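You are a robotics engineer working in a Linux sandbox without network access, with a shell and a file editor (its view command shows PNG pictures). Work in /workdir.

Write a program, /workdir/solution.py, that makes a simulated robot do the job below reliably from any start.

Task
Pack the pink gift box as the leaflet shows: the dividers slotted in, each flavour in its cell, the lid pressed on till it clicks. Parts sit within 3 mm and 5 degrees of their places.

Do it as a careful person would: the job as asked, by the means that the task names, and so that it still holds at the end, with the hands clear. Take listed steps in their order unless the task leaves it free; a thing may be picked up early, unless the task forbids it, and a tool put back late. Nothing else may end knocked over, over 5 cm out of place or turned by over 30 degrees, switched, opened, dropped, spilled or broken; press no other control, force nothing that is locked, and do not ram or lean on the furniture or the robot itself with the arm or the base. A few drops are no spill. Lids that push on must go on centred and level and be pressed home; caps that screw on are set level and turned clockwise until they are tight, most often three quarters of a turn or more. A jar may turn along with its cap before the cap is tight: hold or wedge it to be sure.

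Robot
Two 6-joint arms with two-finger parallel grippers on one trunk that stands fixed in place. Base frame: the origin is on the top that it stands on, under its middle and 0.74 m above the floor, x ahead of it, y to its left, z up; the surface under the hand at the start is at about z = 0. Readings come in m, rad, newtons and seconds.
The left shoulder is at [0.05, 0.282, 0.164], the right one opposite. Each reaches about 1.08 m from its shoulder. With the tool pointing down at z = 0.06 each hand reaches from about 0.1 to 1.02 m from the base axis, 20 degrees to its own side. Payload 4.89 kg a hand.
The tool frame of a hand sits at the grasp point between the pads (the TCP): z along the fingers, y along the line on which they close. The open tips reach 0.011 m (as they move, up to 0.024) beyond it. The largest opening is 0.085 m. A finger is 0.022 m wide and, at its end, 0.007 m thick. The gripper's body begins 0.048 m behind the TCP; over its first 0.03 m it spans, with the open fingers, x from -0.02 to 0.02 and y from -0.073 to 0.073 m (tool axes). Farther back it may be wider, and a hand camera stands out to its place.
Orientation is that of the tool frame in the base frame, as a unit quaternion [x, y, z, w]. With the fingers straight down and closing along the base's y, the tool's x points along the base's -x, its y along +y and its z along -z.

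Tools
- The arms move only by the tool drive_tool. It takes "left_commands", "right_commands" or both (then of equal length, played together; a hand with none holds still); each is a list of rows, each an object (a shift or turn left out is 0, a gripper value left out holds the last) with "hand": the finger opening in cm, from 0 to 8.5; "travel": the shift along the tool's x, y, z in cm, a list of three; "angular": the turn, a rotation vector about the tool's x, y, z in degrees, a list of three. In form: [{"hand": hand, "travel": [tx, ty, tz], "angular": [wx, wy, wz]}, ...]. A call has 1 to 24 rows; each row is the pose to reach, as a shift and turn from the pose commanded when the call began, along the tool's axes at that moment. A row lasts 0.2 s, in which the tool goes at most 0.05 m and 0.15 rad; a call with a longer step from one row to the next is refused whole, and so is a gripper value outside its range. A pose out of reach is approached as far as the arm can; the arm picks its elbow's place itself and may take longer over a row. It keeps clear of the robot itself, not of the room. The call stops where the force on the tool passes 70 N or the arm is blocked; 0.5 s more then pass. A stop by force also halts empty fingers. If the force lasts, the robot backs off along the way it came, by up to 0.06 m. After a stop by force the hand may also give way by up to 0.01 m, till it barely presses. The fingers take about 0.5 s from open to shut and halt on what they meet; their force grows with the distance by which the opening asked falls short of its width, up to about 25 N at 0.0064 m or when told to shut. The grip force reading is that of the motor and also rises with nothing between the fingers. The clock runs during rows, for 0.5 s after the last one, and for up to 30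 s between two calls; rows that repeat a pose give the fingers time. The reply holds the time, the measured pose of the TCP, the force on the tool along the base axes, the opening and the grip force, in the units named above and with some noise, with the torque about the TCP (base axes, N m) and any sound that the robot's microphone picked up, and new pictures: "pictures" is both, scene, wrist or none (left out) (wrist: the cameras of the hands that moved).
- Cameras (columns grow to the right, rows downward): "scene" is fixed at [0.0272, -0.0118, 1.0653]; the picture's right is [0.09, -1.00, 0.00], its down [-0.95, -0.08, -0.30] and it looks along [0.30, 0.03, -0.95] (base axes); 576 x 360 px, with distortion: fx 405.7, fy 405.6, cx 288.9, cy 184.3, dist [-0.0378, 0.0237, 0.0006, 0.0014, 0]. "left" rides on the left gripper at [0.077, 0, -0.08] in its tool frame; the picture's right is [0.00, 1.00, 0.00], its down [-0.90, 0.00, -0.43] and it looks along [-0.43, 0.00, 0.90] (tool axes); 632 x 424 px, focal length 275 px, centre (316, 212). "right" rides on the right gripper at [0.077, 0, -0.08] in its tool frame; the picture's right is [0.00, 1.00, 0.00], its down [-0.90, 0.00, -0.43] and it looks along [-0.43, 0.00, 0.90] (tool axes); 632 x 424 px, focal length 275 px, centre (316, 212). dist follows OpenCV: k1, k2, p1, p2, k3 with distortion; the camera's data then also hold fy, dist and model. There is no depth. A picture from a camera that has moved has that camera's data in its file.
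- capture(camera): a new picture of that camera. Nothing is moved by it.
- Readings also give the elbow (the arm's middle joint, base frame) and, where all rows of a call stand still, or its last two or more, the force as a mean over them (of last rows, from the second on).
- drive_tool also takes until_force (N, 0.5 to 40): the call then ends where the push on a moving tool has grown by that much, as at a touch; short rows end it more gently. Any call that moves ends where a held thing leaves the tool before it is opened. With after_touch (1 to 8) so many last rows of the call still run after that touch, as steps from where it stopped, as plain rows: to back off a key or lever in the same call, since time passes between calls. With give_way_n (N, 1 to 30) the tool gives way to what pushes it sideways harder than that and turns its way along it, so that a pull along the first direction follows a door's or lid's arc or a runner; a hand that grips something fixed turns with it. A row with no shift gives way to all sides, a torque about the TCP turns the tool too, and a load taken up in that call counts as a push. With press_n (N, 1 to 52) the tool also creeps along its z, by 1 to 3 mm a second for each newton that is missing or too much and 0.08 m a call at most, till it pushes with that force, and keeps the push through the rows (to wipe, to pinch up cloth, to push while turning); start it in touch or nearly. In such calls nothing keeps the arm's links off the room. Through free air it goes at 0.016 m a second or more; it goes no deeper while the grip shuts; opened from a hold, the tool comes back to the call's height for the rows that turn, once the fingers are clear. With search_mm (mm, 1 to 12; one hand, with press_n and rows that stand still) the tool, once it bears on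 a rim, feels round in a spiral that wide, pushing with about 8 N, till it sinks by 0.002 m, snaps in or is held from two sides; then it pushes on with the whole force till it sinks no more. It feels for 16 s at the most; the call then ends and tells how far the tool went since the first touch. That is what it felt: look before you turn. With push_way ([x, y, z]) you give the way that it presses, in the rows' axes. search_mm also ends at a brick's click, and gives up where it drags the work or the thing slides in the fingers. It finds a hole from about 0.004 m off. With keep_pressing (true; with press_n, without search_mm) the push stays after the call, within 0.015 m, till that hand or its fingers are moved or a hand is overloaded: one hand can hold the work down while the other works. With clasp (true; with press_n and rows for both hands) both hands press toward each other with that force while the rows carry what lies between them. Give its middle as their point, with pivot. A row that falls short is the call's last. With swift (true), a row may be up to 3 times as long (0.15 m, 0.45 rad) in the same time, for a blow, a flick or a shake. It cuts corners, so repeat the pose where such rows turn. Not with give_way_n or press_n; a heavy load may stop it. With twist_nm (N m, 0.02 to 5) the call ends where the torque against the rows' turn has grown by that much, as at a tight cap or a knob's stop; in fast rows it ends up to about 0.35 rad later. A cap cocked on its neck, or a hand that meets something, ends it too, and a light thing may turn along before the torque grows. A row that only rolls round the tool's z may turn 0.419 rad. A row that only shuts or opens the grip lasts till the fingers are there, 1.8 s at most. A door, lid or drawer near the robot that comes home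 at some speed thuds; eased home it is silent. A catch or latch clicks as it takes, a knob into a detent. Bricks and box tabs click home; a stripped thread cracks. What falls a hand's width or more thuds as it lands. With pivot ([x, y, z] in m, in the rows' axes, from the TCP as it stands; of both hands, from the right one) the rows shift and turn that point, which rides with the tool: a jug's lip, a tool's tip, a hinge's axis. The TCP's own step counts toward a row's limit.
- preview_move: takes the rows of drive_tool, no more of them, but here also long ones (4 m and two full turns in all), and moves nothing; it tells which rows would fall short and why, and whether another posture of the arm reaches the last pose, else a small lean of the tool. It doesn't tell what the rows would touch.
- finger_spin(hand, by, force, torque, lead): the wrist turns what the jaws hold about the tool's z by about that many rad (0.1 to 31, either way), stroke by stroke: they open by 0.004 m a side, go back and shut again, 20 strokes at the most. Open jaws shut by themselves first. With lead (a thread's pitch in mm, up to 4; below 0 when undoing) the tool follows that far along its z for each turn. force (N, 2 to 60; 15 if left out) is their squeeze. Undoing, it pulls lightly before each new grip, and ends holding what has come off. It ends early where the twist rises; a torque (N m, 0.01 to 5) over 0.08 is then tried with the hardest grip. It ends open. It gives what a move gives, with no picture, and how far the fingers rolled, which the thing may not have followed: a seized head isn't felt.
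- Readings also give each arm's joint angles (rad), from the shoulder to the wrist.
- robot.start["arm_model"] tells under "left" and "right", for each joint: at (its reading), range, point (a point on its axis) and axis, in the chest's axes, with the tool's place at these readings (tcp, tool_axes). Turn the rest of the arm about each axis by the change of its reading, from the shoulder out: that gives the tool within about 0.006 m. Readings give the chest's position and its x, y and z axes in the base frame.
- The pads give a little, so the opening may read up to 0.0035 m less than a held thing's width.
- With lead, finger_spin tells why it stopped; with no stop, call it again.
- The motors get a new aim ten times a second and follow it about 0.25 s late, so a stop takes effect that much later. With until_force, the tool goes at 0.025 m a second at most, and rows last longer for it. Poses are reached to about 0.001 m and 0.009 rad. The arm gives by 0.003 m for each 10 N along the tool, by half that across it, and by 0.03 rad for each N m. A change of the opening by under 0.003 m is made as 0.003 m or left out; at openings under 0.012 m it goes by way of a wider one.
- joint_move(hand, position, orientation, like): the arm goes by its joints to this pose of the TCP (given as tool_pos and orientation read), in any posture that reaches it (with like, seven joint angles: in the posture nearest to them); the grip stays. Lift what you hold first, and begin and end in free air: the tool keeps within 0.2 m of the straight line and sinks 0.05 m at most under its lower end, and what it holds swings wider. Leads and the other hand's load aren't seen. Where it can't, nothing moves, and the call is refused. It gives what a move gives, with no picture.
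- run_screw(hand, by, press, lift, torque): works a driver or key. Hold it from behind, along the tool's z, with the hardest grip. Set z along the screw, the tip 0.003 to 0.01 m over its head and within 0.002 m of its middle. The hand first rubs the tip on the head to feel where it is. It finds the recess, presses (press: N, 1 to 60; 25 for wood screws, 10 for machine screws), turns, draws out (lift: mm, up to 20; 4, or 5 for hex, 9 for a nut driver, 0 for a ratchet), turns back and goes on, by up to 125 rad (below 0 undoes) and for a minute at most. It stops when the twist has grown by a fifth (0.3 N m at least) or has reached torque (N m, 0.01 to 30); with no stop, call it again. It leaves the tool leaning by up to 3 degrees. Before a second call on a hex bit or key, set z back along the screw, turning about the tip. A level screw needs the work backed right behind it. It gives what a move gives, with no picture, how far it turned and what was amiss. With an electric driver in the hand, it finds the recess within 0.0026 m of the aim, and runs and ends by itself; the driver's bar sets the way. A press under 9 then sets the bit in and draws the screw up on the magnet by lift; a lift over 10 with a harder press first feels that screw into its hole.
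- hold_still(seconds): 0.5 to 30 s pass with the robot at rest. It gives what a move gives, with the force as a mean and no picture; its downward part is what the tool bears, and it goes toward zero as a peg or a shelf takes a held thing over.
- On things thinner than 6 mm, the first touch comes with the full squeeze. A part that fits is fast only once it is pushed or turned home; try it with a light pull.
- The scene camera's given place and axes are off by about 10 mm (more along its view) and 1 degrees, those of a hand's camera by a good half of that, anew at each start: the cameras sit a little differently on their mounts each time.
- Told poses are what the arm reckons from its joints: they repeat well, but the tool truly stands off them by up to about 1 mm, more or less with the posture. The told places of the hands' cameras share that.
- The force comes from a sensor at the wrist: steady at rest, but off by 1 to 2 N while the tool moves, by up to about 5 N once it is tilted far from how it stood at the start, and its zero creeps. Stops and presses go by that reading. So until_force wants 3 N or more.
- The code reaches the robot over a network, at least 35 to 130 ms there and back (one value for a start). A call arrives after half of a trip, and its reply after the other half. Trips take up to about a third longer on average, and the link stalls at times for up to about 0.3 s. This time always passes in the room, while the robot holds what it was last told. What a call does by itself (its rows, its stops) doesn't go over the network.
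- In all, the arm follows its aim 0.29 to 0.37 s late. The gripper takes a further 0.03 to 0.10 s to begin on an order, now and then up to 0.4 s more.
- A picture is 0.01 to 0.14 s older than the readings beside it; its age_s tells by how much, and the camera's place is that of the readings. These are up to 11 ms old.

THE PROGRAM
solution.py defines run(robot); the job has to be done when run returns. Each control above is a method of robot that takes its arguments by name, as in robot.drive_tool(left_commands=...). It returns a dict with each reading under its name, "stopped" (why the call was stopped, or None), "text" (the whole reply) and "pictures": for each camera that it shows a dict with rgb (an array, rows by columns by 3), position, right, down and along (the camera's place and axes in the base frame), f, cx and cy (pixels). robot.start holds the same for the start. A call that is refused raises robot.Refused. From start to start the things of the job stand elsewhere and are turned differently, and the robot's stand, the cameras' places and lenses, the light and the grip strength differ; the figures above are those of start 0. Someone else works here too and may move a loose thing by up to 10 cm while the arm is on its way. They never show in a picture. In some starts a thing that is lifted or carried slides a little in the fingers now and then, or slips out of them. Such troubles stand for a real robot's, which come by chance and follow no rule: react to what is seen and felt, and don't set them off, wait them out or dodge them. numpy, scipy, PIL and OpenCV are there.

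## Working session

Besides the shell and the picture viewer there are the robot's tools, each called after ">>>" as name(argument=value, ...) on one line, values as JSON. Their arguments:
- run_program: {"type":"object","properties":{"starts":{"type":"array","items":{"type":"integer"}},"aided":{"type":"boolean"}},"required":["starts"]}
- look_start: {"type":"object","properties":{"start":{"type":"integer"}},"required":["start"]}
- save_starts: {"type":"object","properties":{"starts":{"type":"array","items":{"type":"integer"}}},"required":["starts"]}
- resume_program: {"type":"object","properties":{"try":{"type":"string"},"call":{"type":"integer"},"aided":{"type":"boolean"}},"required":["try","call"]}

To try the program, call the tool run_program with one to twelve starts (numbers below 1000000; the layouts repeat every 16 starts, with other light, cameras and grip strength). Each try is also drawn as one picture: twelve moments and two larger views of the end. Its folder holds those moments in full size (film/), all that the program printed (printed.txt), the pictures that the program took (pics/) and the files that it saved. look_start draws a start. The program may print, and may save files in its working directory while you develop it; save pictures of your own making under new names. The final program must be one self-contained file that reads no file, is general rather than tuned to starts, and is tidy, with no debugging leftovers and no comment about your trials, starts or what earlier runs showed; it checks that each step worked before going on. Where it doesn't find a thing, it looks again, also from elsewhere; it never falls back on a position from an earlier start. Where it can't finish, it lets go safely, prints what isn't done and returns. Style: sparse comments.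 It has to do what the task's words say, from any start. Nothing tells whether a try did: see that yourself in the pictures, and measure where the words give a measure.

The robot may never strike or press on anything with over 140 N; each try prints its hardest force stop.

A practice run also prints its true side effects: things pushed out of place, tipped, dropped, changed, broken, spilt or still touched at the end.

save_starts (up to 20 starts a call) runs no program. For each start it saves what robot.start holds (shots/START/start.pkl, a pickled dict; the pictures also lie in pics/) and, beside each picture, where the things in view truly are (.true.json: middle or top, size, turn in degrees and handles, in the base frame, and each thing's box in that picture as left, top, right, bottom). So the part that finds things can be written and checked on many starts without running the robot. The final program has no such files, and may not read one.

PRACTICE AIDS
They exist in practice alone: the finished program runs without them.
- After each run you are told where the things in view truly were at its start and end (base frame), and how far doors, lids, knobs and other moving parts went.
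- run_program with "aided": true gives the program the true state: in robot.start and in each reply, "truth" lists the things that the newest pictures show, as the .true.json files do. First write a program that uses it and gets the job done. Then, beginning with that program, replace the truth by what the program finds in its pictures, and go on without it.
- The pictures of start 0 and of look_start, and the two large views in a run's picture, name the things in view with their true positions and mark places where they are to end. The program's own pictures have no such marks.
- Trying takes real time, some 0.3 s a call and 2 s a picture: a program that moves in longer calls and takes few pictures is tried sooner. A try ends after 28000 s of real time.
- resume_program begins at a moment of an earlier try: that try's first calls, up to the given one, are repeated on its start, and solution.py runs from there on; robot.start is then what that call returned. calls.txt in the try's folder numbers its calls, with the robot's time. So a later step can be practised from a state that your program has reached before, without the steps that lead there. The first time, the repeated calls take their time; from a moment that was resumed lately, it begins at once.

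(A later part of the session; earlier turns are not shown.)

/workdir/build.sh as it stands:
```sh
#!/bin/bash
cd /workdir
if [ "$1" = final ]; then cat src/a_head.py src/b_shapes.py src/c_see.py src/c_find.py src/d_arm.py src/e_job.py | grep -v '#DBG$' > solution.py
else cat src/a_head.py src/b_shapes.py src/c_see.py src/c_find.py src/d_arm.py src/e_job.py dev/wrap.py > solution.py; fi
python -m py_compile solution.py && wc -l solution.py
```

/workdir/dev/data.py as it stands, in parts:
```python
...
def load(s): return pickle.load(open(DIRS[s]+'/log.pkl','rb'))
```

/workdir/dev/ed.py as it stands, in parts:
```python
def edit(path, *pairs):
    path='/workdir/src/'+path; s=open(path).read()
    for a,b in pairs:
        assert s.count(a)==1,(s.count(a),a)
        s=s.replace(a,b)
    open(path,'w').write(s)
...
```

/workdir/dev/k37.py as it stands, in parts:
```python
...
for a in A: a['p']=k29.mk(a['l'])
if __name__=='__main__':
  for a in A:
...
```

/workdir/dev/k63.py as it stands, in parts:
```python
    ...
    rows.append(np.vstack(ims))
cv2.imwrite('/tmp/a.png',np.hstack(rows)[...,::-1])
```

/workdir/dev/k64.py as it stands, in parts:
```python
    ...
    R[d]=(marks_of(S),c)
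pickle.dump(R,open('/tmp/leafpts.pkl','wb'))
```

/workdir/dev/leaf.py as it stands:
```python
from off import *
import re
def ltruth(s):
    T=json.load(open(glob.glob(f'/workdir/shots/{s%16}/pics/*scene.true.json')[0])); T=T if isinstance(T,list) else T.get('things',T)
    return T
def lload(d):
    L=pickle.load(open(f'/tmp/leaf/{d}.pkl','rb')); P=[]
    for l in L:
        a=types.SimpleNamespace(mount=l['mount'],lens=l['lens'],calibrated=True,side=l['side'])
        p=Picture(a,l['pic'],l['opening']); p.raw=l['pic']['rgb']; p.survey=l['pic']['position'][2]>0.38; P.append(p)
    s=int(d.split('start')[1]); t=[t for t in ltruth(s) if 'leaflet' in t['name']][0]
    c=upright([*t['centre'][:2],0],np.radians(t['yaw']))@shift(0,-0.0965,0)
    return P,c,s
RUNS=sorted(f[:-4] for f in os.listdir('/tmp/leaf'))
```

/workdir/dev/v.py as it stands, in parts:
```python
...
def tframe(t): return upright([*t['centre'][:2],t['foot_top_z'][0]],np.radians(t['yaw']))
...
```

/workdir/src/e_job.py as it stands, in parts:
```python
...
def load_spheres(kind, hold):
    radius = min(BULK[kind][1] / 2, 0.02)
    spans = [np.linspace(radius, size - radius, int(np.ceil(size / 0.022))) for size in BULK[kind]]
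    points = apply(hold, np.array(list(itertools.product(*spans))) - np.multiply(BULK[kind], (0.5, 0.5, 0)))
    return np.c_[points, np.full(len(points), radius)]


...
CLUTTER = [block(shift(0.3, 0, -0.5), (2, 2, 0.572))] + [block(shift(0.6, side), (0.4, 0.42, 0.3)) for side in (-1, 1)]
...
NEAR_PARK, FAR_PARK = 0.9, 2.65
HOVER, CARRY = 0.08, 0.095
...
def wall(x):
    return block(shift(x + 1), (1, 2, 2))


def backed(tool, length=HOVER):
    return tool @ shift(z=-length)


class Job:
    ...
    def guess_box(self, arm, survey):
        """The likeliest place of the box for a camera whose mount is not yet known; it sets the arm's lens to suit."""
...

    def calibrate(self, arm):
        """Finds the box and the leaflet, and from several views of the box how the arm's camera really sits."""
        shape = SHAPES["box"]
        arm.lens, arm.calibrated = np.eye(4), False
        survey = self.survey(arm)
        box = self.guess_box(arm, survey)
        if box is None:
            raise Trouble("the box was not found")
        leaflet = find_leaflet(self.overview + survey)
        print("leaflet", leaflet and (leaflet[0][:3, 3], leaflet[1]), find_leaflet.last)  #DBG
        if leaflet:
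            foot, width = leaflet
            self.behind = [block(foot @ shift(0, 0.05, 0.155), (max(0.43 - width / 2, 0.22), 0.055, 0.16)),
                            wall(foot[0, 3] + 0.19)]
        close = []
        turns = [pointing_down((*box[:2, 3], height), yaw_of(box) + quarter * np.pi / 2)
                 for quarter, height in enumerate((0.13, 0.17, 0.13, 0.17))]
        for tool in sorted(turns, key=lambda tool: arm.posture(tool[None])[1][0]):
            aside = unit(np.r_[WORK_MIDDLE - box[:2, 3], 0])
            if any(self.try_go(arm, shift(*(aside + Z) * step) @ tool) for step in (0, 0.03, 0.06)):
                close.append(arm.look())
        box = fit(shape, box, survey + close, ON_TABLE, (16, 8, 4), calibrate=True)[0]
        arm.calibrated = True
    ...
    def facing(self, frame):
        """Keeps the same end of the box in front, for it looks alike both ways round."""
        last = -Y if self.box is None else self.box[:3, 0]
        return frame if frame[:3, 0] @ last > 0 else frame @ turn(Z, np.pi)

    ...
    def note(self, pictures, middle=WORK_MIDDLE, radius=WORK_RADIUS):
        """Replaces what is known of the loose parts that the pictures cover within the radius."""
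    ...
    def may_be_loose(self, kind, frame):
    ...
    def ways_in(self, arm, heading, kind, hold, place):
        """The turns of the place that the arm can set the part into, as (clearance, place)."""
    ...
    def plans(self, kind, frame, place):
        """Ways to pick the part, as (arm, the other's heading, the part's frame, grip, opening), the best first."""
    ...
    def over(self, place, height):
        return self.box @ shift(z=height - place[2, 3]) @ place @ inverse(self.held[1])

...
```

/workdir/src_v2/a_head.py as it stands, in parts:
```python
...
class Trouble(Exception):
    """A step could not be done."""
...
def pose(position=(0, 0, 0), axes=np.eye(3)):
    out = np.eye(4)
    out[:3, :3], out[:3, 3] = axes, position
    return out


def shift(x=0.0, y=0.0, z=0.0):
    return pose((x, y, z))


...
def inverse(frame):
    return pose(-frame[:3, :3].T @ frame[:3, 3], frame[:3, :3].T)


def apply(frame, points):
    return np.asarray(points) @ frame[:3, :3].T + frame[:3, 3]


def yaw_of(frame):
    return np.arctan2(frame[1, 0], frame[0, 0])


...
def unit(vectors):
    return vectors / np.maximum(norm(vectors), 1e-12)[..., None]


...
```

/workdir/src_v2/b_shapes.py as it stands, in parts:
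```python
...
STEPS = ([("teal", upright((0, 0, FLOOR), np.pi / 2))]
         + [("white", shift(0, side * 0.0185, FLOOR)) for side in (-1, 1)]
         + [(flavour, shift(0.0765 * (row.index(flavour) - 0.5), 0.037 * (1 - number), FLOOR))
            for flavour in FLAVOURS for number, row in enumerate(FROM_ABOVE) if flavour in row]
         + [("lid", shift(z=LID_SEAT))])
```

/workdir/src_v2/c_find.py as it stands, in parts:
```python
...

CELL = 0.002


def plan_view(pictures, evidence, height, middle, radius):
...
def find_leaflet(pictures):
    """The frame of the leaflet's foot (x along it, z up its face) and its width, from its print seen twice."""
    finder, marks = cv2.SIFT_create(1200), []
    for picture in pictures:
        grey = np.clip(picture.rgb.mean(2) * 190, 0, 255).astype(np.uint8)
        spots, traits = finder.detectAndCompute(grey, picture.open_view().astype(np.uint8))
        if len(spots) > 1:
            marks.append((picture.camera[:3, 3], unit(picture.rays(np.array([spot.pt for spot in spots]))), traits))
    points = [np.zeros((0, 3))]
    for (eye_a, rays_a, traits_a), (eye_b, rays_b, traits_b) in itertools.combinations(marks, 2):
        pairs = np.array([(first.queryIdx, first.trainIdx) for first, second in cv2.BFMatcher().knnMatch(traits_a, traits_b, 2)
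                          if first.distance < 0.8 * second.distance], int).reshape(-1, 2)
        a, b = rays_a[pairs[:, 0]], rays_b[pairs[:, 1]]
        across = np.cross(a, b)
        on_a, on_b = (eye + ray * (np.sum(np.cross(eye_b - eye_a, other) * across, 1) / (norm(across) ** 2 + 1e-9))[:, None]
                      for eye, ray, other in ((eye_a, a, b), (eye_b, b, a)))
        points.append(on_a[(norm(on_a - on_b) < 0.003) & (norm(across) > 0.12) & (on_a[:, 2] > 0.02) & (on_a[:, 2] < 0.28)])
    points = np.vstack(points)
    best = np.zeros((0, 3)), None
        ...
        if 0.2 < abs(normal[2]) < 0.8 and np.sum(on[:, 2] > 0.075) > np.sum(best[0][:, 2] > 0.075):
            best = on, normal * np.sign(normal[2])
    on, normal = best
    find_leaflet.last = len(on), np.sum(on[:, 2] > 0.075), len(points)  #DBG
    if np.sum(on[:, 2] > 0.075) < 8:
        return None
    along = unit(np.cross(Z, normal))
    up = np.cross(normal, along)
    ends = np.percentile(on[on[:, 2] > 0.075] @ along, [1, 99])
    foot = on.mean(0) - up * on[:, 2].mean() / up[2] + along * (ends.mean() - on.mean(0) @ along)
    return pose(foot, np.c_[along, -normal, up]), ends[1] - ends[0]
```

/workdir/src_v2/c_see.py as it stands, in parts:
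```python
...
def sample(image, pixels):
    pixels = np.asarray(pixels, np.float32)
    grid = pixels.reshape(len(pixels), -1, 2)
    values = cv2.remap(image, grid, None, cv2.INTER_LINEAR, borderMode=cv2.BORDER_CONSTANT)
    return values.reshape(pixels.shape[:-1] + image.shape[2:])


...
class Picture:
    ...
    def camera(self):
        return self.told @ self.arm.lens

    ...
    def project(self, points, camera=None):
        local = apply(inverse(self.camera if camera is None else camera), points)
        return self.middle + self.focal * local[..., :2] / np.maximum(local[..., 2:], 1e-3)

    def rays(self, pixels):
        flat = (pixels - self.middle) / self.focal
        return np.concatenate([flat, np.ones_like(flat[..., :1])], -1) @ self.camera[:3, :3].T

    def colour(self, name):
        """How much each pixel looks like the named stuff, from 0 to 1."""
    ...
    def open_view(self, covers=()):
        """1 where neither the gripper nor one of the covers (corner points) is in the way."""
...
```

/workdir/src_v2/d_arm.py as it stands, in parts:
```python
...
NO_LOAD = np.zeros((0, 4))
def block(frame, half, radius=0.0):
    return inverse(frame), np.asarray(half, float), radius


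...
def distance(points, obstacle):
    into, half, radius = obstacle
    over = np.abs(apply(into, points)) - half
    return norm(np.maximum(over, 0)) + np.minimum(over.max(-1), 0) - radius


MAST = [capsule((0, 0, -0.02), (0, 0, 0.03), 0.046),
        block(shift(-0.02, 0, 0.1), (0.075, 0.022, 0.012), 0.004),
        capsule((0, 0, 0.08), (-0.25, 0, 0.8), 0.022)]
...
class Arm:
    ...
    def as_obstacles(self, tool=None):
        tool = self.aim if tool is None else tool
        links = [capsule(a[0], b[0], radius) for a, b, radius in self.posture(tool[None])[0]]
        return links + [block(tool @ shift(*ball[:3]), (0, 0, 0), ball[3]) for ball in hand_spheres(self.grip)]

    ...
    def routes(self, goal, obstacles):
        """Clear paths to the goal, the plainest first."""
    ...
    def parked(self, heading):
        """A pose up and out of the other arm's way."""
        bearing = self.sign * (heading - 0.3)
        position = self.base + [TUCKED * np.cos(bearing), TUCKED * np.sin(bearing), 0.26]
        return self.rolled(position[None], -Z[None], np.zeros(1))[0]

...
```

```bash
cd /workdir/dev && cat > k66.py <<'EOF'
from leaf import *
R=pickle.load(open('/tmp/leafpts.pkl','rb'))
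def plane(points):
    best = np.zeros((0, 3)), None
    for three in points[np.random.default_rng(0).integers(len(points), size=(1500, 3))] if len(points) else ():
        normal = unit(np.cross(three[1] - three[0], three[2] - three[0]))
        on = points[np.abs((points - three[0]) @ normal) < 0.004]
        if 0.2 < abs(normal[2]) < 0.8 and np.sum(on[:, 2] > 0.075) > np.sum(best[0][:, 2] > 0.075):
            best = on, normal * np.sign(normal[2])
    return best
def foot_of(on,normal,pc=1):
    along = unit(np.cross(Z, normal)); up = np.cross(normal, along)
    ends = np.percentile(on[on[:, 2] > 0.075] @ along, [pc, 100-pc])
    foot = on.mean(0) - up * on[:, 2].mean() / up[2] + along * (ends.mean() - on.mean(0) @ along)
    return pose(foot, np.c_[along, -normal, up]), ends[1] - ends[0]
def dense(foot,S):
    u,v=np.arange(-0.45,0.45,0.002),np.arange(0.03,0.2,0.002)
    pts=apply(foot,np.stack(np.broadcast_arrays(u,0.0,v[:,None]),-1))
    E=[]
    for p in S:
        px=p.project(pts); seen=sample(p.open_view(),px)>0.99
        E.append(np.where(seen,cv2.blur(1-sample(p.colour('white'),px),(5,5)),np.nan))
    E=np.array(E); n=np.isfinite(E).sum(0)
    m=np.where(n>1,np.nanmin(np.nan_to_num(E,nan=1),0),0)
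    prof=m.sum(0)*0.002
    k=u[prof>0.01]
    return (k[0],k[-1]) if len(k) else (0,0),m
if __name__=='__main__':
  out=[];ims=[]
  for d in RUNS:
    M,c=R[d]; M=M[(M[:,3]<0.003)&(M[:,4]>0.12)&(M[:,2]>0.02)&(M[:,2]<0.28)]
    same=(M[:,5]<4)==(M[:,6]<4)
    row=[]
    for Q in (M,M[same],M[M[:,6]<4]):
        on,n=plane(Q[:,:3])
        if n is None: row+=[np.nan]*5; continue
        f,w=foot_of(on,n); e=inverse(c)@f
        row+=[e[1,3]*1000,np.degrees(yaw_of(e)),np.degrees(np.arccos(f[2,2])),(e[0,3]-w/2)*1000,(e[0,3]+w/2)*1000]
    on,n=plane(M[same][:,:3]); f,w=foot_of(on,n); e=inverse(c)@f
    P,c,s=lload(d); S=[p for p in P if p.survey][:8]
    (lo,hi),m=dense(f,S); row+=[(lo+e[0,3])*1000,(hi+e[0,3])*1000]
    ims.append(cv2.putText((m[::-1]*255).astype(np.uint8),d,(0,12),0,0.4,255))
    print('%-12s %2d'%(d,s%16),' '.join('%5.0f'%x+(' |' if i%5==4 else '') for i,x in enumerate(row)),flush=True); out.append(row)
  out=np.array(out); print(np.nanmin(out,0).round(0)); print(np.nanmax(out,0).round(0))
  ims=ims[-48:]; cv2.imwrite('/tmp/a.png',np.vstack([np.hstack(ims[i:i+4]) for i in range(0,48,4)]))
EOF
time python k66.py
```

```text
016_start0    0    -4     1    28  -139   184 |    -4     0    30  -135   164 |    -7    -0    32  -140   170 |  -166   192
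016_start11  11     0     1    29  -197   171 |    -6     0    32  -198   140 |   -11     0    33  -102   142 |  -165   193
016_start14  14    -3     1    29  -196   175 |    -4    -0    31  -171   177 |    -4     0    31  -131   178 |  -165   193
016_start2    2    -3    -0    30  -198   152 |    -6    -0    32  -198   145 |    -2     1    31  -196   109 |  -165   193
016_start4    4     1     0    26  -204   143 |    -4    -0    31  -200   163 |    -5     0    31  -185    95 |  -164   192
016_start5    5    -7     3    30  -112   191 |    -5    -1    31  -114   165 |    -2    -1    30   -20   166 |  -165   191
016_start7    7     1     1    30  -198   154 |    -5     0    32  -197   143 |    -1     1    30  -115   141 |  -163   193
016_start9    9     8    -0    25  -199   158 |    -1    -0    30  -196   158 |     2    -0    28  -200   155 |  -165   341
019_start12  12    -3    -1    30  -159   190 |    -1    -0    30  -114   191 |    -3    -0    31  -185   192 |  -167   355
019_start15  15    -3     0    30  -197   192 |    -8     1    32  -197   169 |    -8    -1    34  -196   177 |  -164   176
019_start21   5    -6     0    30  -142   187 |    -2    -0    30  -119   161 |    -5     1    31  -119   169 |  -165   193
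019_start6    6    -4    -1    30  -199   167 |    -2     1    31  -196   162 |    -6     1    32  -194   162 |  -165   349
020_start1    1    -2     0    32  -196   171 |    -2    -0    31  -197   166 |    -3     0    31  -197   168 |  -165   191
020_start12  12    -2    -0    30  -149   188 |    -2    -0    30   -73   177 |    -4    -2    31   -36   182 |  -168   354
020_start15  15    -6     0    31  -197   185 |    -4    -0    31  -196   170 |    -5    -0    32  -108   185 |  -165   177
020_start6    6    -5    -1    31  -197   170 |    -7     1    32  -195   164 |    -7    -0    33  -200   160 |  -164   350
021_start12  12    -2    -1    30  -140   181 |    -5    -0    31  -135   173 |    -4     0    31  -141   179 |  -167   353
021_start15  15    -5     0    31  -195   189 |    -4     0    30  -192   165 |     0    -0    29  -197   182 |  -164   178
021_start2    2    -3    -0    30  -198   152 |    -3    -0    31  -198   170 |     1    -0    29  -194   107 |  -164   194
021_start6    6    -2    -1    30  -198   166 |    -5     1    32  -197   162 |    -3     1    31  -195   162 |  -165   349
022_start33   1    -9     1    32  -196   171 |     1     0    28  -157   166 |    -1    -0    29  -182   166 |  -166   180
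022_start34   2    -4    -0    30  -204   177 |    -7    -1    32  -201   114 |   -14    -1    35  -198   125 |  -168   190
022_start36   4    -3    -0    30  -203   169 |    -0    -1    28  -199   134 |    -0    -0    29  -197   105 |  -164   176
022_start38   6    -4    -0    31  -199   168 |    -3    -1    31  -202   168 |    -4     0    31  -147   165 |  -169   335
022_start39   7   -10     0    32  -199   158 |    -2     0    30  -200   134 |    -9     0    33  -149   130 |  -167   193
022_start41   9   -10     2    32  -165   173 |    -3     0    31  -191   168 |    -1     1    30   -45   176 |  -167   341
022_start44  12    -4     0    31  -161   188 |    -1    -0    30  -143   172 |    -3    -0    31  -148   177 |  -165   353
022_start47  15    -7     0    32  -197   180 |    -2    -0    30  -197   163 |    -2     0    30  -196   165 |  -165   193
023_start33   1    -2     1    29  -196   169 |    -3    -0    31  -189   174 |    -5     1    31  -190   177 |  -165   191
023_start36   4    -6    -1    31  -200   171 |    -6    -1    31  -200   144 |   -10    -0    31  -185   133 |  -164   190
023_start38   6    -2    -1    30  -198   171 |    -5    -0    32  -200   165 |    -7     1    31   -94   145 |  -167   341
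023_start39   7    -3    -0    30  -200   161 |    -1     0    30  -199   141 |    -5     0    31  -147   129 |  -167   193
024_start48   0    -9    -0    32  -127   180 |    -6     0    32  -112   165 |    -5     0    32   -23   177 |  -166   192
024_start49   1    -3     0    31  -195   166 |    -5     0    32  -195   163 |    -6     1    32  -130   165 |  -164   192
024_start50   2    -1    -0    28  -198   169 |    -2     1    31  -197   117 |    -2     2    32  -177   115 |  -162   178
024_start51   3    -7     1    29  -154   194 |     3    -0    28  -172   200 |    -2    -0    30  -191   200 |  -164   192
024_start52   4    -6     0    29  -204   144 |    -3     2    30  -198    66 |    -1     1    30  -182    71 |  -162   178
024_start53   5   -10     1    34  -161   192 |    -3    -0    31   -99   196 |    -8    -0    33  -108   198 |  -166   192
024_start54   6    -6     0    30  -196   162 |    -2    -1    30  -196   149 |    -3    -0    30  -195   151 |  -167   333
024_start55   7    -1    -1    30  -199   153 |    -5    -1    31  -201   140 |    -5    -0    31  -129   150 |  -166   190
024_start56   8    -4     0    30  -196   177 |    -5    -0    32  -195   185 |    -3     0    31  -148   189 |  -165   191
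024_start57   9    -6     0    31  -196   168 |    -7     0    32  -173   172 |    -6    -0    32  -107   188 |  -165   341
024_start58  10    -5     3    29    -1   202 |    -3    -1    31    -5   196 |    -2     2    30    77   202 |  -141   191
024_start59  11   -25     0    32  -195   170 |    -5     0    32  -199   159 |   -11    -0    35  -107   162 |  -164   176
025_start60  12    -4    -1    31  -186   182 |    -2    -1    31   -74   174 |    -3    -0    31  -102   181 |  -166   192
025_start61  13    -0     0    29  -199   138 |    -4    -0    31  -200   112 |    -2     1    31  -184   120 |  -166   192
025_start62  14   -12    -2    28  -199   168 |    -5     0    31  -190   172 |    -2     1    30  -107   172 |  -163   177
025_start63  15    -1     0    29  -194   189 |    -2     0    30  -195   190 |    -6    -0    32  -197   182 |  -164   194
026_start64   0    -3     0    30  -143   192 |    -1     0    29  -143   171 |    -5     0    32   -20   177 |  -166   192
026_start65   1    -8     0    32  -195   176 |     0    -1    29  -198   176 |    -5     0    31  -176   181 |  -165   191
026_start66   2    -8    -0    32  -200   152 |    -5    -0    31  -201   101 |    -3     0    30  -196    88 |  -164   178
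026_start67   3    -4     0    28  -167   187 |    -4    -0    31  -195   165 |    -4    -0    31  -195   165 |  -165   191
026_start68   4    -4    -0    30  -199   151 |    -2    -1    30  -201   118 |    -9     1    33  -186   125 |  -166   176
026_start69   5    -3     0    30  -135   186 |    -4     0    31  -124   163 |    -5     1    31  -138   165 |  -164   192
026_start70   6    -6     0    32  -172   174 |    -6    -0    32  -170   156 |    -7    -0    32  -102   156 |  -167   341
026_start71   7    -5     0    30  -199   164 |    -4    -0    31  -200   142 |    -3    -0    30  -137   144 |  -165   191
026_start72   8    -1     0    30  -198   170 |    -3    -1    30  -200   160 |    -6    -1    32  -194   160 |  -166   190
026_start73   9    -2     1    32  -195   167 |     1    -0    30  -195   163 |   -12     1    34   -21   170 |  -166   342
026_start74  10    -2     1    29   -52   183 |    -0    -2    29    -1   185 |    -1    -0    29  -110   187 |  -168   178
026_start75  11    -2     0    31  -198   165 |    -4    -1    31  -200   148 |   -15     1    35  -100   152 |  -166   190
032_start76  12   -15     0    29  -134   191 |    -2    -0    30  -177   176 |    -2    -0    30  -196   180 |  -165   351
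032_start77  13    -2     1    31  -203   153 |    -5    -0    32  -199   108 |    -1     2    30  -197    45 |  -164   178
032_start78  14    -1     0    30  -197   161 |    -0     0    29  -200   156 |    -7     1    33   -97   156 |  -166   192
032_start79  15    -5    -0    31  -194   182 |    -5    -0    32  -196   170 |    -6    -0    32  -197   177 |  -165   193
032_start80   0    -6     1    31  -147   195 |   -10     1    32  -142   177 |    -3     1    31   -71   198 |  -164   196
032_start81   1    -4     1    31  -195   176 |    -3     0    30  -168   165 |    -5     1    31  -175   173 |  -166   192
032_start82   2   -10    -1    32  -201   146 |    -8    -0    33  -199    69 |     1     0    29  -197    76 |  -165   193
032_start83   3    -4    -0    30  -195   188 |    -2    -0    30  -197   167 |    -1    -0    30  -197   174 |  -165   191
032_start84   4    -6     0    31  -197   148 |    -7     1    32  -196   137 |   -10     2    34  -154   121 |  -164   178
032_start85   5    -5     1    29  -111   198 |    -4    -0    31  -107   195 |    -5     1    31   -18   201 |  -164   194
032_start86   6    -9    -1    31  -181   164 |    -7    -1    32  -199   144 |    -8    -0    32   -77   147 |  -167   191
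032_start87   7    -9    -1    31  -199   179 |    -7    -1    32  -200   140 |   -16     2    36  -155   123 |  -166   190
[ -25.   -2.   25. -204.  138.  -10.   -2.   28. -202.   66.  -16.   -2.   28. -200.   45. -169.  176.]
[   8.    3.   34.   -1.  202.    3.    2.   33.   -1.  200.    2.    2.   36.   77.  202. -141.  355.]
real	0m30.626s
user	0m30.055s
sys	0m0.552s
```

View /tmp/a.png

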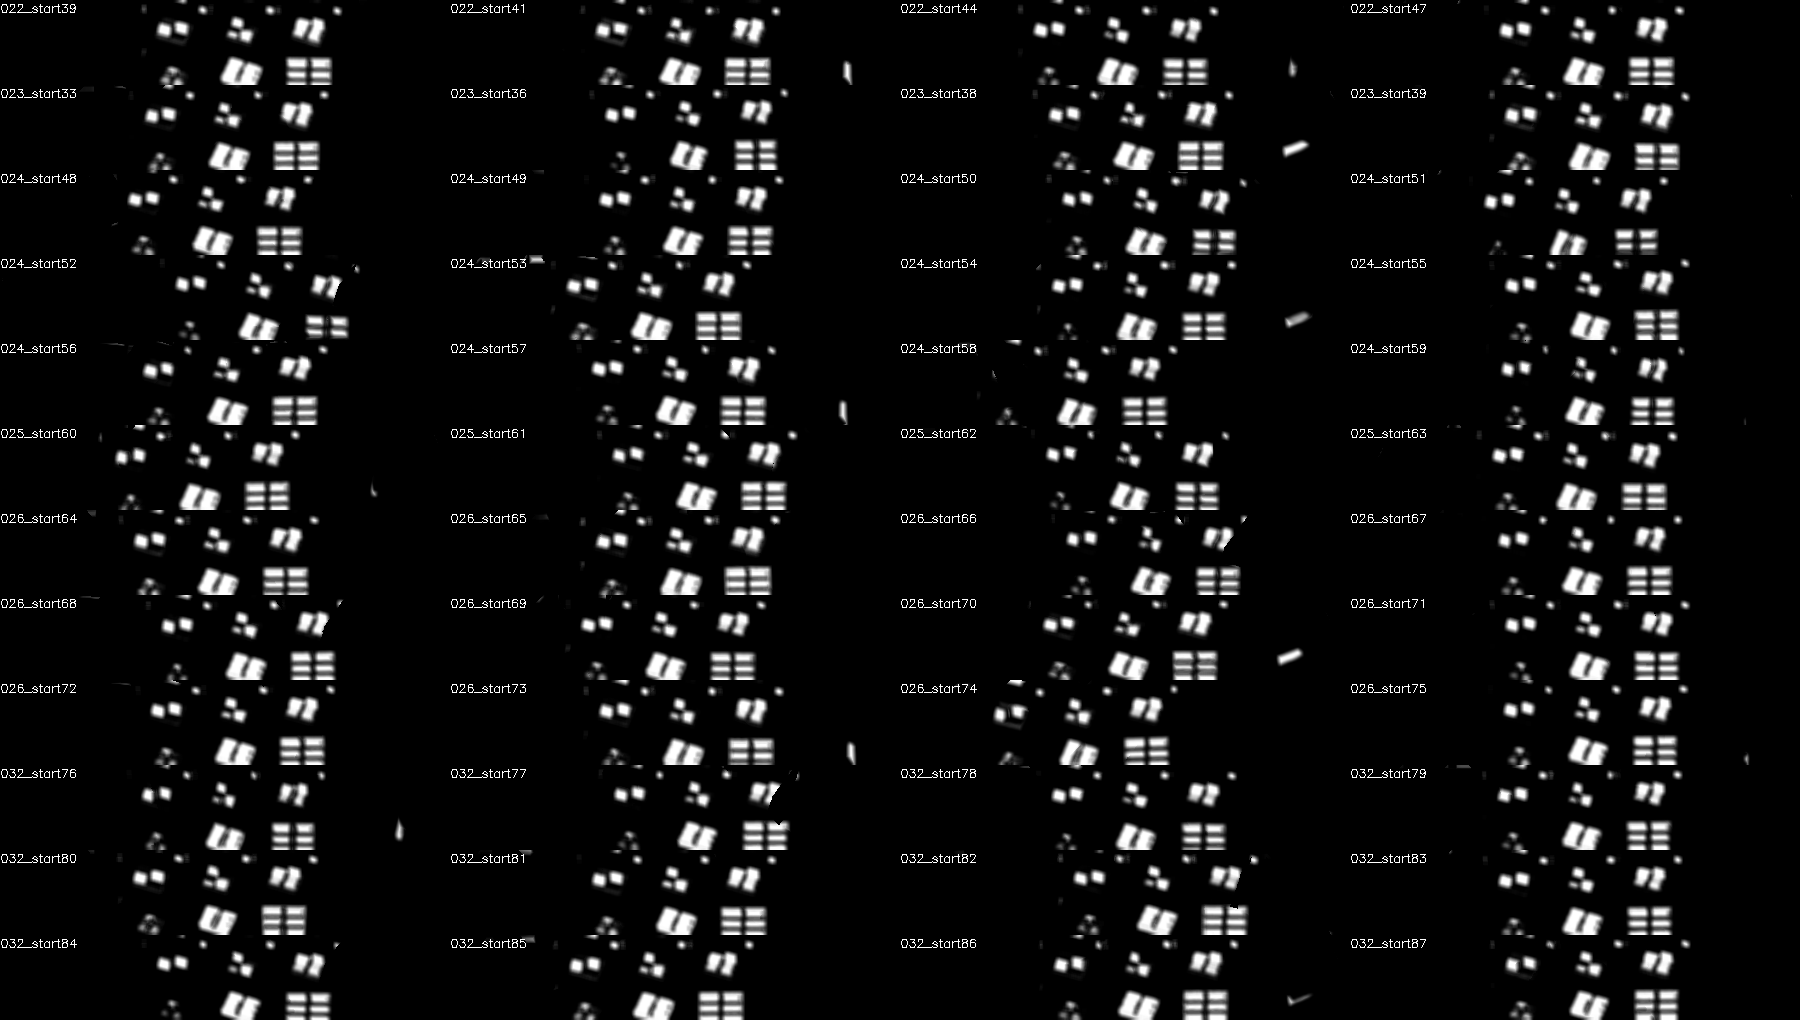

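```bash
cd /workdir && cp -r src src_v3 && cd dev && cat ed.py && python - <<'EOF'
from ed import *
edit('c_find.py',
('''    """The frame of the leaflet's foot (x along it, z up its face) and its width, from its print seen twice."""''',
 '''    """The frame of the leaflet's foot (x along it, z up its face), from its print as one camera sees it twice."""'''),
('''            marks.append((picture.camera[:3, 3], unit(picture.rays(np.array([spot.pt for spot in spots]))), traits))
    points = [np.zeros((0, 3))]
    for (eye_a, rays_a, traits_a), (eye_b, rays_b, traits_b) in itertools.combinations(marks, 2):
''','''            marks.append((picture.arm, picture.camera[:3, 3], unit(picture.rays(np.array([spot.pt for spot in spots]))), traits))
    points = [np.zeros((0, 3))]
    for (arm_a, eye_a, rays_a, traits_a), (arm_b, eye_b, rays_b, traits_b) in itertools.combinations(marks, 2):
        if arm_a.side != arm_b.side:
            continue
'''),
('''    ends = np.percentile(on[on[:, 2] > 0.075] @ along, [1, 99])
    foot = on.mean(0) - up * on[:, 2].mean() / up[2] + along * (ends.mean() - on.mean(0) @ along)
    return pose(foot, np.c_[along, -normal, up]), ends[1] - ends[0]
''','''    return pose(on.mean(0) - up * on[:, 2].mean() / up[2], np.c_[along, -normal, up])


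def print_ends(foot, pictures):
    """From where to where along the leaflet's face all pictures agree on coloured print."""
    along, up = np.arange(-0.45, 0.45, CELL), np.arange(0.03, 0.2, CELL)
    face = apply(foot, np.stack(np.broadcast_arrays(along, 0.0, up[:, None]), -1))
    seen = np.array([sample(picture.open_view(), picture.project(face)) > 0.99 for picture in pictures])
    paper = np.array([cv2.blur(sample(picture.colour("white"), picture.project(face)), (5, 5)) for picture in pictures])
    printed = ((seen.sum(0) > 1) * (1 - (seen * paper).max(0))).sum(0) * CELL
    middle = along[np.convolve(printed, np.ones(round(PRINT_WIDTH / CELL)), "same").argmax()]
    inked = along[(printed > 0.01) & (np.abs(along - middle) < PRINT_WIDTH / 2)]
    return inked[[0, -1]] if len(inked) else np.zeros(2)
'''),
('CELL = 0.002\n','CELL = 0.002\nPRINT_WIDTH, LEAFLET_WIDTH = 0.36, 0.42\n'))
edit('e_job.py',
('''        leaflet = find_leaflet(self.overview + survey)
        print("leaflet", leaflet and (leaflet[0][:3, 3], leaflet[1]), find_leaflet.last)  #DBG
        if leaflet:
            foot, width = leaflet
            self.behind = [block(foot @ shift(0, 0.05, 0.155), (max(0.43 - width / 2, 0.22), 0.055, 0.16)),
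                            wall(foot[0, 3] + 0.19)]
''','''        self.see_leaflet(self.overview + survey)
'''),
('''    def calibrate(self, arm):
''','''    def see_leaflet(self, pictures):
        """Keeps the arms off the leaflet and the wall behind it; print that is not seen may lie to either side."""
        foot = find_leaflet(pictures)
        if foot is not None:
            ends = print_ends(foot, pictures)
            half = LEAFLET_WIDTH / 2 + 0.02 + (PRINT_WIDTH - np.ptp(ends)) / 2
            self.behind = [block(foot @ shift(ends.mean(), 0.05, 0.155), (half, 0.055, 0.16)), wall(foot[0, 3] + 0.19)]
            print("leaflet", apply(foot, ends.mean() * X) * 1000, round(half, 3), find_leaflet.last)  #DBG

    def calibrate(self, arm):
'''),
('''            raise Trouble("the box was not found")
        self.note(self.overview)
''','''            raise Trouble("the box was not found")
        self.see_leaflet(self.overview)
        self.note(self.overview)
'''))
EOF
cat > k67.py <<'EOF'
from leaf import *
class FakeRobot:
    class Refused(Exception): pass
    def __init__(s,start): s.start=start
start=pickle.load(open('/workdir/shots/12/start.pkl','rb'))
out=[]
for d in RUNS[int(sys.argv[1])::2]:
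    P,c,s=lload(d); S=[p for p in P if p.survey][:8]
    job=Job(FakeRobot(start)); row=[]
    for sel,rough in ((S[:4],S[:4]),(S,S[4:]),(S,[])):
        arms={p.arm.side:p.arm for p in rough}
        keep=[(p.arm,p.arm.lens) for p in S]
        if rough:
            a=rough[0].arm; olds=[p.arm for p in rough]; a=types.SimpleNamespace(mount=a.mount,lens=np.eye(4),calibrated=False,side=a.side)
            for p in rough: p.arm=a
            if job.guess_box(a,rough) is None: print('nobox')
        with contextlib.redirect_stdout(io.StringIO()): job.see_leaflet(sel)
        if rough:
            for p,o in zip(rough,olds): p.arm=o
        into,half,_=job.behind[0]; e=inverse(c)@inverse(into)@shift(0,-0.05,-0.155)
        row+=[e[1,3]*1000,np.degrees(yaw_of(e)),(e[0,3]-half[0])*1000,(e[0,3]+half[0])*1000]
    print('%-12s %2d'%(d,s%16),' '.join('%5.0f'%x+(' |' if i%4==3 else '') for i,x in enumerate(row)),flush=True); out.append(row)
out=np.array(out); print(np.nanmin(out,0).round(0)); print(np.nanmax(out,0).round(0))
EOF
export OMP_NUM_THREADS=1; (timeout 560 python k67.py 0 > /tmp/o0 2>&1 &  timeout 560 python k67.py 1 > /tmp/o1 2>&1; wait); cat /tmp/o0 /tmp/o1
```

```text
def edit(path, *pairs):
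    path='/workdir/src/'+path; s=open(path).read()
    for a,b in pairs:
        assert s.count(a)==1,(s.count(a),a)
        s=s.replace(a,b)
    open(path,'w').write(s)
def span(path,a,b,new):
    path='/workdir/src/'+path; s=open(path).read(); i=s.index(a); j=s.index(b,i) if b else len(s)
    open(path,'w').write(s[:i]+new+s[j:])
016_start0    0    -2    -1  -219   255 |    -8     2  -216   248 |    -4     0  -218   246 |
016_start14  14    -7     2  -233   275 |    -5     0  -231   247 |    -4    -0  -218   248 |
016_start4    4    -8     1  -350   246 |    -9    -1  -233   247 |    -4    -0  -218   248 |
016_start7    7    -2     0  -266   246 |    -6     0  -218   248 |    -4     0  -217   249 |
019_start12  12    -1    -1  -223   243 |    -2    -0  -217   247 |    -1    -0  -218   246 |
019_start21   5    -3     0  -216   258 |    -1     0  -217   257 |    -2    -0  -218   246 |
020_start1    1    -3     0  -234   372 |    -3     1  -217   247 |    -2    -0  -218   246 |
020_start15  15    -3    -1  -217   247 |    -8     0  -235   247 |    -4    -0  -233   247 |
021_start12  12    -3     0  -230   244 |    -3     1  -217   247 |    -5    -0  -217   247 |
021_start2    2     3    -1  -351   245 |    -3    -0  -216   248 |    -3    -0  -217   247 |
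022_start33   1     0    -1  -231   281 |    -4     1  -216   248 |     1     0  -230   246 |
022_start36   4     1    -0  -306   244 |    -2    -1  -236   244 |    -1    -1  -233   245 |
022_start39   7    -5     1  -277   251 |    -3     1  -219   245 |    -2     0  -219   245 |
022_start44  12    -0    -0  -220   246 |    -3    -0  -217   247 |    -1    -0  -216   248 |
023_start33   1    -5    -1  -233   279 |    -4     1  -215   249 |    -3    -0  -218   248 |
023_start38   6    -8     5  -231   269 |    -4    -0  -232   244 |    -5    -0  -220   244 |
024_start48   0    -7    -0  -217   261 |    -4     1  -217   261 |    -6     0  -219   247 |
024_start50   2    -5    -1  -296   246 |    -0     0  -215   249 |    -2     1  -232   248 |
024_start52   4    -7     1  -374   246 |    -0     2  -232   248 |    -1     2  -231   249 |
024_start54   6    -6    -0  -237   271 |    -2    -0  -234   244 |    -3    -1  -218   246 |
024_start56   8    -4    -1  -232   262 |    -3     0  -231   247 |    -6    -0  -219   245 |
024_start58  10    -1    -2  -232   372 |    -7     2  -213   259 |    -2    -1  -219   269 |
025_start60  12    -3    -0  -220   244 |    -1    -1  -218   246 |    -1    -1  -218   246 |
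025_start62  14    -0     1  -234   272 |    -4     1  -233   245 |    -5     0  -234   248 |
026_start64   0    -2    -0  -218   258 |    -3     2  -215   249 |    -1     0  -219   247 |
026_start66   2    -5     1  -373   247 |    -2     1  -231   247 |    -5    -0  -233   245 |
026_start68   4   -10     1  -306   246 |   -12    -2  -241   243 |    -3    -1  -234   244 |
026_start70   6    -6    -0  -248   270 |    -1    -0  -232   242 |    -7    -0  -220   244 |
026_start72   8    -6    -1  -234   260 |    -4    -0  -218   246 |    -3    -1  -219   245 |
026_start74  10    -4     2  -215   257 |    -1     0  -218   248 |     2    -2  -232   244 |
032_start76  12     1    -0  -230   246 |    -3    -0  -219   247 |    -2    -0  -219   247 |
032_start78  14    -5     0  -238   272 |    -7     1  -233   247 |     0     0  -218   248 |
032_start80   0    -5     0  -214   256 |     0     2  -212   252 |   -10     1  -216   248 |
032_start82   2    -4    -1  -311   243 |    -7    -0  -232   246 |    -8    -0  -218   246 |
032_start84   4    -2     1  -306   246 |    -6     1  -230   248 |    -6     1  -231   247 |
032_start86   6    -1    -2  -234   268 |    -7     0  -230   244 |    -7    -1  -219   245 |
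[ -10.   -2. -374.  243.  -12.   -2. -241.  242.  -10.   -2. -234.  244.]
[   3.    5. -214.  372.    0.    2. -212.  261.    2.    2. -216.  269.]
016_start11  11   -15     0  -232   262 |    -3    -1  -230   246 |    -6     0  -218   248 |
016_start2    2    -2     1  -348   246 |    -4     0  -232   246 |    -6    -0  -217   247 |
016_start5    5   -10     2  -209   263 |    -4     0  -216   248 |    -5    -1  -217   247 |
016_start9    9    -8     1  -236   376 |    -1    -0  -217   247 |    -1    -0  -219   247 |
019_start15  15    -7    -1  -218   246 |    -3     0  -218   248 |    -8     1  -217   249 |
019_start6    6    -9    -1  -237   267 |    -5     1  -232   248 |    -2     1  -219   247 |
020_start12  12     2    -1  -230   242 |    -2    -1  -220   244 |    -1    -0  -218   246 |
020_start6    6     1    -1  -235   267 |     0     2  -233   249 |    -6     1  -230   248 |
021_start15  15     0     0  -216   248 |    -0     0  -219   247 |    -4     0  -232   246 |
021_start6    6    -4     0  -234   270 |    -7     1  -231   247 |    -4     1  -231   247 |
022_start34   2   -12    -1  -308   242 |   -11    -0  -219   245 |    -9    -1  -219   245 |
022_start38   6     2     3  -232   256 |    -2     0  -231   247 |    -4    -1  -221   243 |
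022_start41   9   -19     3  -231   287 |    -1     0  -222   242 |    -3     0  -218   246 |
022_start47  15    -2    -1  -233   271 |    -5    -0  -218   246 |    -2    -0  -216   248 |
023_start36   4   -11     0  -308   246 |    -5    -1  -234   246 |    -6    -1  -236   246 |
023_start39   7    -3     0  -279   247 |     1     1  -219   245 |    -0     0  -219   245 |
024_start49   1     5    -3  -237   373 |    -5     0  -217   247 |    -5     0  -219   247 |
024_start51   3    -2     0  -232   262 |    -5    -1  -235   247 |     3    -0  -219   247 |
024_start53   5   -11     3  -213   259 |    -4    -0  -217   255 |    -3    -0  -218   246 |
024_start55   7    -5    -1  -256   244 |    -2    -1  -221   245 |    -5    -1  -221   245 |
024_start57   9   -13     1  -231   287 |    -5    -0  -217   247 |    -7     0  -230   246 |
024_start59  11   -10     1  -242   274 |    -5     1  -233   247 |    -5     0  -233   247 |
025_start61  13    -1     1  -311   245 |    -3     0  -219   247 |    -4    -0  -218   246 |
025_start63  15     1    -1  -229   271 |    -3     1  -216   248 |    -2     0  -217   247 |
026_start65   1    -4    -1  -233   281 |    -9     1  -217   247 |    -0    -1  -220   246 |
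026_start67   3   -13     1  -217   247 |    -4    -0  -220   246 |    -5    -0  -219   247 |
026_start69   5    -8     1  -215   255 |    -4     1  -232   256 |    -4     0  -218   248 |
026_start71   7    -2    -2  -281   249 |    -4    -0  -219   245 |    -4    -0  -219   247 |
026_start73   9   -14     2  -231   281 |    -3     0  -231   245 |     1    -0  -217   247 |
026_start75  11    -1    -1  -241   257 |    -4    -1  -234   246 |    -4    -1  -220   246 |
032_start77  13     2     2  -372   246 |     6     2  -229   249 |    -5    -0  -232   246 |
032_start79  15    -5    -2  -236   374 |    -4     0  -218   246 |    -6    -0  -217   247 |
032_start81   1    -2     0  -218   258 |    -4     1  -216   248 |    -3     0  -217   247 |
032_start83   3    -2    -1  -236   270 |    -4    -0  -220   246 |    -2    -0  -220   246 |
032_start85   5    -1    -1  -217   265 |    -3    -0  -218   248 |    -4    -0  -217   247 |
032_start87   7    -3    -0  -279   251 |     0     1  -232   246 |    -8    -1  -220   246 |
[ -19.   -3. -372.  242.  -11.   -1. -235.  242.   -9.   -1. -236.  243.]
[   5.    3. -209.  376.    6.    2. -216.  256.    3.    1. -216.  249.]
```

```bash
cd /workdir/dev && python - <<'EOF'
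from ed import *
edit('e_job.py',
('''            half = LEAFLET_WIDTH / 2 + 0.02 + (PRINT_WIDTH - np.ptp(ends)) / 2
            self.behind = [block(foot @ shift(ends.mean(), 0.05, 0.155), (half, 0.055, 0.16)), wall(foot[0, 3] + 0.19)]
            print("leaflet", apply(foot, ends.mean() * X) * 1000, round(half, 3), find_leaflet.last)  #DBG
''','''            middle, half = ends.mean() - PRINT_OFFSET, (LEAFLET_WIDTH + PRINT_WIDTH - np.ptp(ends)) / 2 + 0.012
            self.behind = [block(foot @ shift(middle, 0.05, 0.155), (half, 0.055, 0.16)), wall(foot[0, 3] + 0.19)]
            print("leaflet", apply(foot, middle * X) * 1000, round(half, 3), find_leaflet.last)  #DBG
'''))
edit('c_find.py',('PRINT_WIDTH, LEAFLET_WIDTH = 0.36, 0.42\n','LEAFLET_WIDTH, PRINT_WIDTH, PRINT_OFFSET = 0.42, 0.36, 0.014\n'))
EOF
cat > k68.py <<'EOF'
from leaf import *
class FakeRobot:
    class Refused(Exception): pass
    def __init__(s,start): s.start=start
start=pickle.load(open('/workdir/shots/12/start.pkl','rb'))
for d in sys.argv[1:]:
    P,c,s=lload(d); S=[p for p in P if p.survey][:8]
    job=Job(FakeRobot(start)); job.see_leaflet(S)
    T=ltruth(s); lid=[t for t in T if 'clear' in t['name']][0]
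    b=[t for t in T if 'pink gift' in t['name']]
    job.box=job.facing(tframe(b[0]))
    job.packed={i:s for i,s in enumerate(STEPS[:-1])}; job.kind='lid'
    L0=tframe(lid); real=[block(c@shift(0,0.0965,0.13),(0.21,0.0965,0.13)),wall(c[0,3]+0.2)]
    print(d,L0[:2,3],lid['yaw'])
    for dx in np.arange(0.1,-0.101,-0.02):
        line=''
        for dy in np.arange(0.1,-0.101,-0.02):
            if np.hypot(dx,dy)>0.101: line+='   '; continue
            fr=shift(dx,dy)@L0
            edge=apply(fr,np.array(list(itertools.product(np.linspace(-.0815,.0815,9),np.linspace(-.061,.061,7),[0.01]))))
            room=min(distance(edge,o).min() for o in real)
            if room<0: line+='  #'; continue
            for a in job.arms: a.aim=a.parked(NEAR_PARK); a.load=NO_LOAD; a.grip=0.03
            job.held=None
            if not job.may_be_loose('lid',fr): line+='  L'; continue
            pl=job.plans('lid',fr,STEPS[-1][1]); ok='P'
            for arm,heading,frame,grip,opening in pl[:24]:
                other=job.other(arm); other.aim=other.parked(heading); arm.aim=arm.parked(NEAR_PARK); arm.grip=opening; arm.load=NO_LOAD
                obs=MAST+job.behind+CLUTTER+other.as_obstacles()
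                ok='R'
                if next(arm.routes(backed(frame@grip.tool),obs),None) is None: continue
                hold=inverse(grip.tool); job.held='lid',hold; arm.load=load_spheres('lid',hold)
                arm.aim=shift(z=CARRY)@frame@grip.tool; ok='C'
                ways=job.ways_in(arm,heading,'lid',hold,STEPS[-1][1])
                if any(next(arm.routes(job.over(t,CARRY),obs),None) is not None for _,t in ways): ok='.'
                break
            line+=('%2d'%min(99,room*1000) if ok!='.' else '  ')+ok
        print('%5.2f'%(L0[0,3]+dx),line,flush=True)
EOF
export OMP_NUM_THREADS=1; (timeout 570 python k68.py 032_start76 024_start57 024_start48 > /tmp/o0 2>&1 &  timeout 570 python k68.py 024_start59 024_start58 024_start54 > /tmp/o1 2>&1; wait); cat /tmp/o0 /tmp/o1
```

```text
leaflet [440.87  60.84  -0.  ] 0.225 (213, np.int64(144), 297)
032_start76 [ 0.49 -0.29] 162.0
 0.59                  #               
 0.57         #  #  #  #  #  #  #      
 0.55      #  #  #  #  #  #  #  #  #   
 0.53      #  .  .  .  .  .  .  .  .   
 0.51      #  .  .  .  .  .  .  .  .   
 0.49   #  #  .  .  .  .  .  .  .  .  .
 0.47      #  .  .  .  .  .  .  .  .   
 0.45      .  .  .  .  .  .  .  .  .   
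 0.43      .  .  .  .  .  .  .  .  .   
 0.41         .  .  .  .  .  .  .      
 0.39                  .               
leaflet [497.78  15.05   0.  ] 0.23 (169, np.int64(104), 266)
024_start57 [ 0.52 -0.32] -2.0
 0.62                  .               
 0.60         #  .  .  .  .  .  .      
 0.58      #  #  .  .  .  .  .  .  .   
 0.56      #  .  .  .  .  .  .  .  .   
 0.54      #  .  .  .  .  .  .  .  .   
 0.52   #  #  .  .  .  .  .  .  .  .  .
 0.50      #  .  .  .  .  .  .  .  .   
 0.48      #  .  .  .  .  .  .  .  .   
 0.46      #  .  .  .  .  .  .  .  .   
 0.44         .  .  .  .  .  .  .      
 0.42                  .               
leaflet [507.73  54.43   0.  ] 0.225 (186, np.int64(100), 292)
024_start48 [ 0.46 -0.29] 65.0
 0.56                  .               
 0.54         #  #  .  .  .  .  .      
 0.52      #  #  .  .  .  .  .  .  .   
 0.50      #  #  .  .  .  .  .  .  .   
 0.48      #  #  .  .  .  .  .  .  .   
 0.46   #  #  .  .  .  .  .  .  .  .  .
 0.44      #  .  .  .  .  .  .  .  .   
 0.42      .  .  .  .  .  .  .  .  .   
 0.40      .  .  .  .  .  .  .  .  .   
 0.38         .  .  .  .  .  .  .      
 0.36                  .               
leaflet [518.11 -27.5    0.  ] 0.232 (145, np.int64(76), 230)
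024_start59 [ 0.51 -0.34] -11.0
 0.61                  .               
 0.59         #  #  .  .  .  .  .      
 0.57      #  #  #  .  .  .  .  .  .   
 0.55      #  #  #  .  .  .  .  .  .   
 0.53      #  #  #  .  .  .  .  .  .   
 0.51   #  #  #  #  .  .  .  .  .  .  .
 0.49      #  #  .  .  .  .  .  .  .   
 0.47      #  #  .  .  .  .  .  .  .   
 0.45      #  #  .  .  .  .  .  .  .   
 0.43         .  .  .  .  .  .  .      
 0.41                  .               
leaflet [515.5 163.1  -0. ] 0.236 (204, np.int64(121), 286)
024_start58 [ 0.43 -0.04] 93.0
 0.53                  #               
 0.51         #  #  #  #  #  #  #      
 0.49      #  #  #  #  #  #  #  #  .   
 0.47      #  #  #  #  #  #  #  #  .   
 0.45      .  .  .  .  .  .  .  .  .   
 0.43   .  .  .  .  .  .  .  .  .  .  .
 0.41      .  .  .  .  .  .  .  .  .   
 0.39      .  .  .  .  .  .  .  .  .   
 0.37      .  .  .  .  .  .  .  .  .   
 0.35         .  .  .  .  .  .  .      
 0.33                  .               
leaflet [485.32 -13.67   0.  ] 0.224 (210, np.int64(119), 317)
024_start54 [ 0.5  -0.34] 100.0
 0.60                  .               
 0.58         #  #  #  .  .  .  .      
 0.56      #  #  #  .  .  .  .  .  .   
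 0.54      #  #  #  .  .  .  .  .  .   
 0.52      #  #  #  .  .  .  .  .  .   
 0.50   #  #  #  #  .  .  .  .  .  .  .
 0.48      #  #  #  .  .  .  .  .  .   
 0.46      #  #  #  .  .  .  .  .  .   
 0.44      #  #  #  .  .  .  .  .  .   
 0.42         .  .  .  .  .  .  .      
 0.40                  .               
```

```bash
cd /workdir && ./build.sh final && cp solution.py final_v4.py && diff final_v3.py final_v4.py
```

```text
1670 solution.py
400a401
> LEAFLET_WIDTH, PRINT_WIDTH, PRINT_OFFSET = 0.42, 0.36, 0.014
617c618
<     """The frame of the leaflet's foot (x along it, z up its face) and its width, from its print seen twice."""
---
>     """The frame of the leaflet's foot (x along it, z up its face), from its print as one camera sees it twice."""
623c624
<             marks.append((picture.camera[:3, 3], unit(picture.rays(np.array([spot.pt for spot in spots]))), traits))
---
>             marks.append((picture.arm, picture.camera[:3, 3], unit(picture.rays(np.array([spot.pt for spot in spots]))), traits))
625c626,628
<     for (eye_a, rays_a, traits_a), (eye_b, rays_b, traits_b) in itertools.combinations(marks, 2):
---
>     for (arm_a, eye_a, rays_a, traits_a), (arm_b, eye_b, rays_b, traits_b) in itertools.combinations(marks, 2):
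>         if arm_a.side != arm_b.side:
>             continue
645,647c648,660
<     ends = np.percentile(on[on[:, 2] > 0.075] @ along, [1, 99])
<     foot = on.mean(0) - up * on[:, 2].mean() / up[2] + along * (ends.mean() - on.mean(0) @ along)
<     return pose(foot, np.c_[along, -normal, up]), ends[1] - ends[0]
---
>     return pose(on.mean(0) - up * on[:, 2].mean() / up[2], np.c_[along, -normal, up])
> 
> 
> def print_ends(foot, pictures):
>     """From where to where along the leaflet's face all pictures agree on coloured print."""
>     along, up = np.arange(-0.45, 0.45, CELL), np.arange(0.03, 0.2, CELL)
>     face = apply(foot, np.stack(np.broadcast_arrays(along, 0.0, up[:, None]), -1))
>     seen = np.array([sample(picture.open_view(), picture.project(face)) > 0.99 for picture in pictures])
>     paper = np.array([cv2.blur(sample(picture.colour("white"), picture.project(face)), (5, 5)) for picture in pictures])
>     printed = ((seen.sum(0) > 1) * (1 - (seen * paper).max(0))).sum(0) * CELL
>     middle = along[np.convolve(printed, np.ones(round(PRINT_WIDTH / CELL)), "same").argmax()]
>     inked = along[(printed > 0.01) & (np.abs(along - middle) < PRINT_WIDTH / 2)]
>     return inked[[0, -1]] if len(inked) else np.zeros(2)
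1105a1119,1126
>     def see_leaflet(self, pictures):
>         """Keeps the arms off the leaflet and the wall behind it; print that is not seen may lie to either side."""
>         foot = find_leaflet(pictures)
>         if foot is not None:
>             ends = print_ends(foot, pictures)
>             middle, half = ends.mean() - PRINT_OFFSET, (LEAFLET_WIDTH + PRINT_WIDTH - np.ptp(ends)) / 2 + 0.012
>             self.behind = [block(foot @ shift(middle, 0.05, 0.155), (half, 0.055, 0.16)), wall(foot[0, 3] + 0.19)]
> 
1114,1118c1135
<         leaflet = find_leaflet(self.overview + survey)
<         if leaflet:
<             foot, width = leaflet
<             self.behind = [block(foot @ shift(0, 0.05, 0.155), (max(0.43 - width / 2, 0.22), 0.055, 0.16)),
<                             wall(foot[0, 3] + 0.19)]
---
>         self.see_leaflet(self.overview + survey)
1152a1170
>         self.see_leaflet(self.overview)
```

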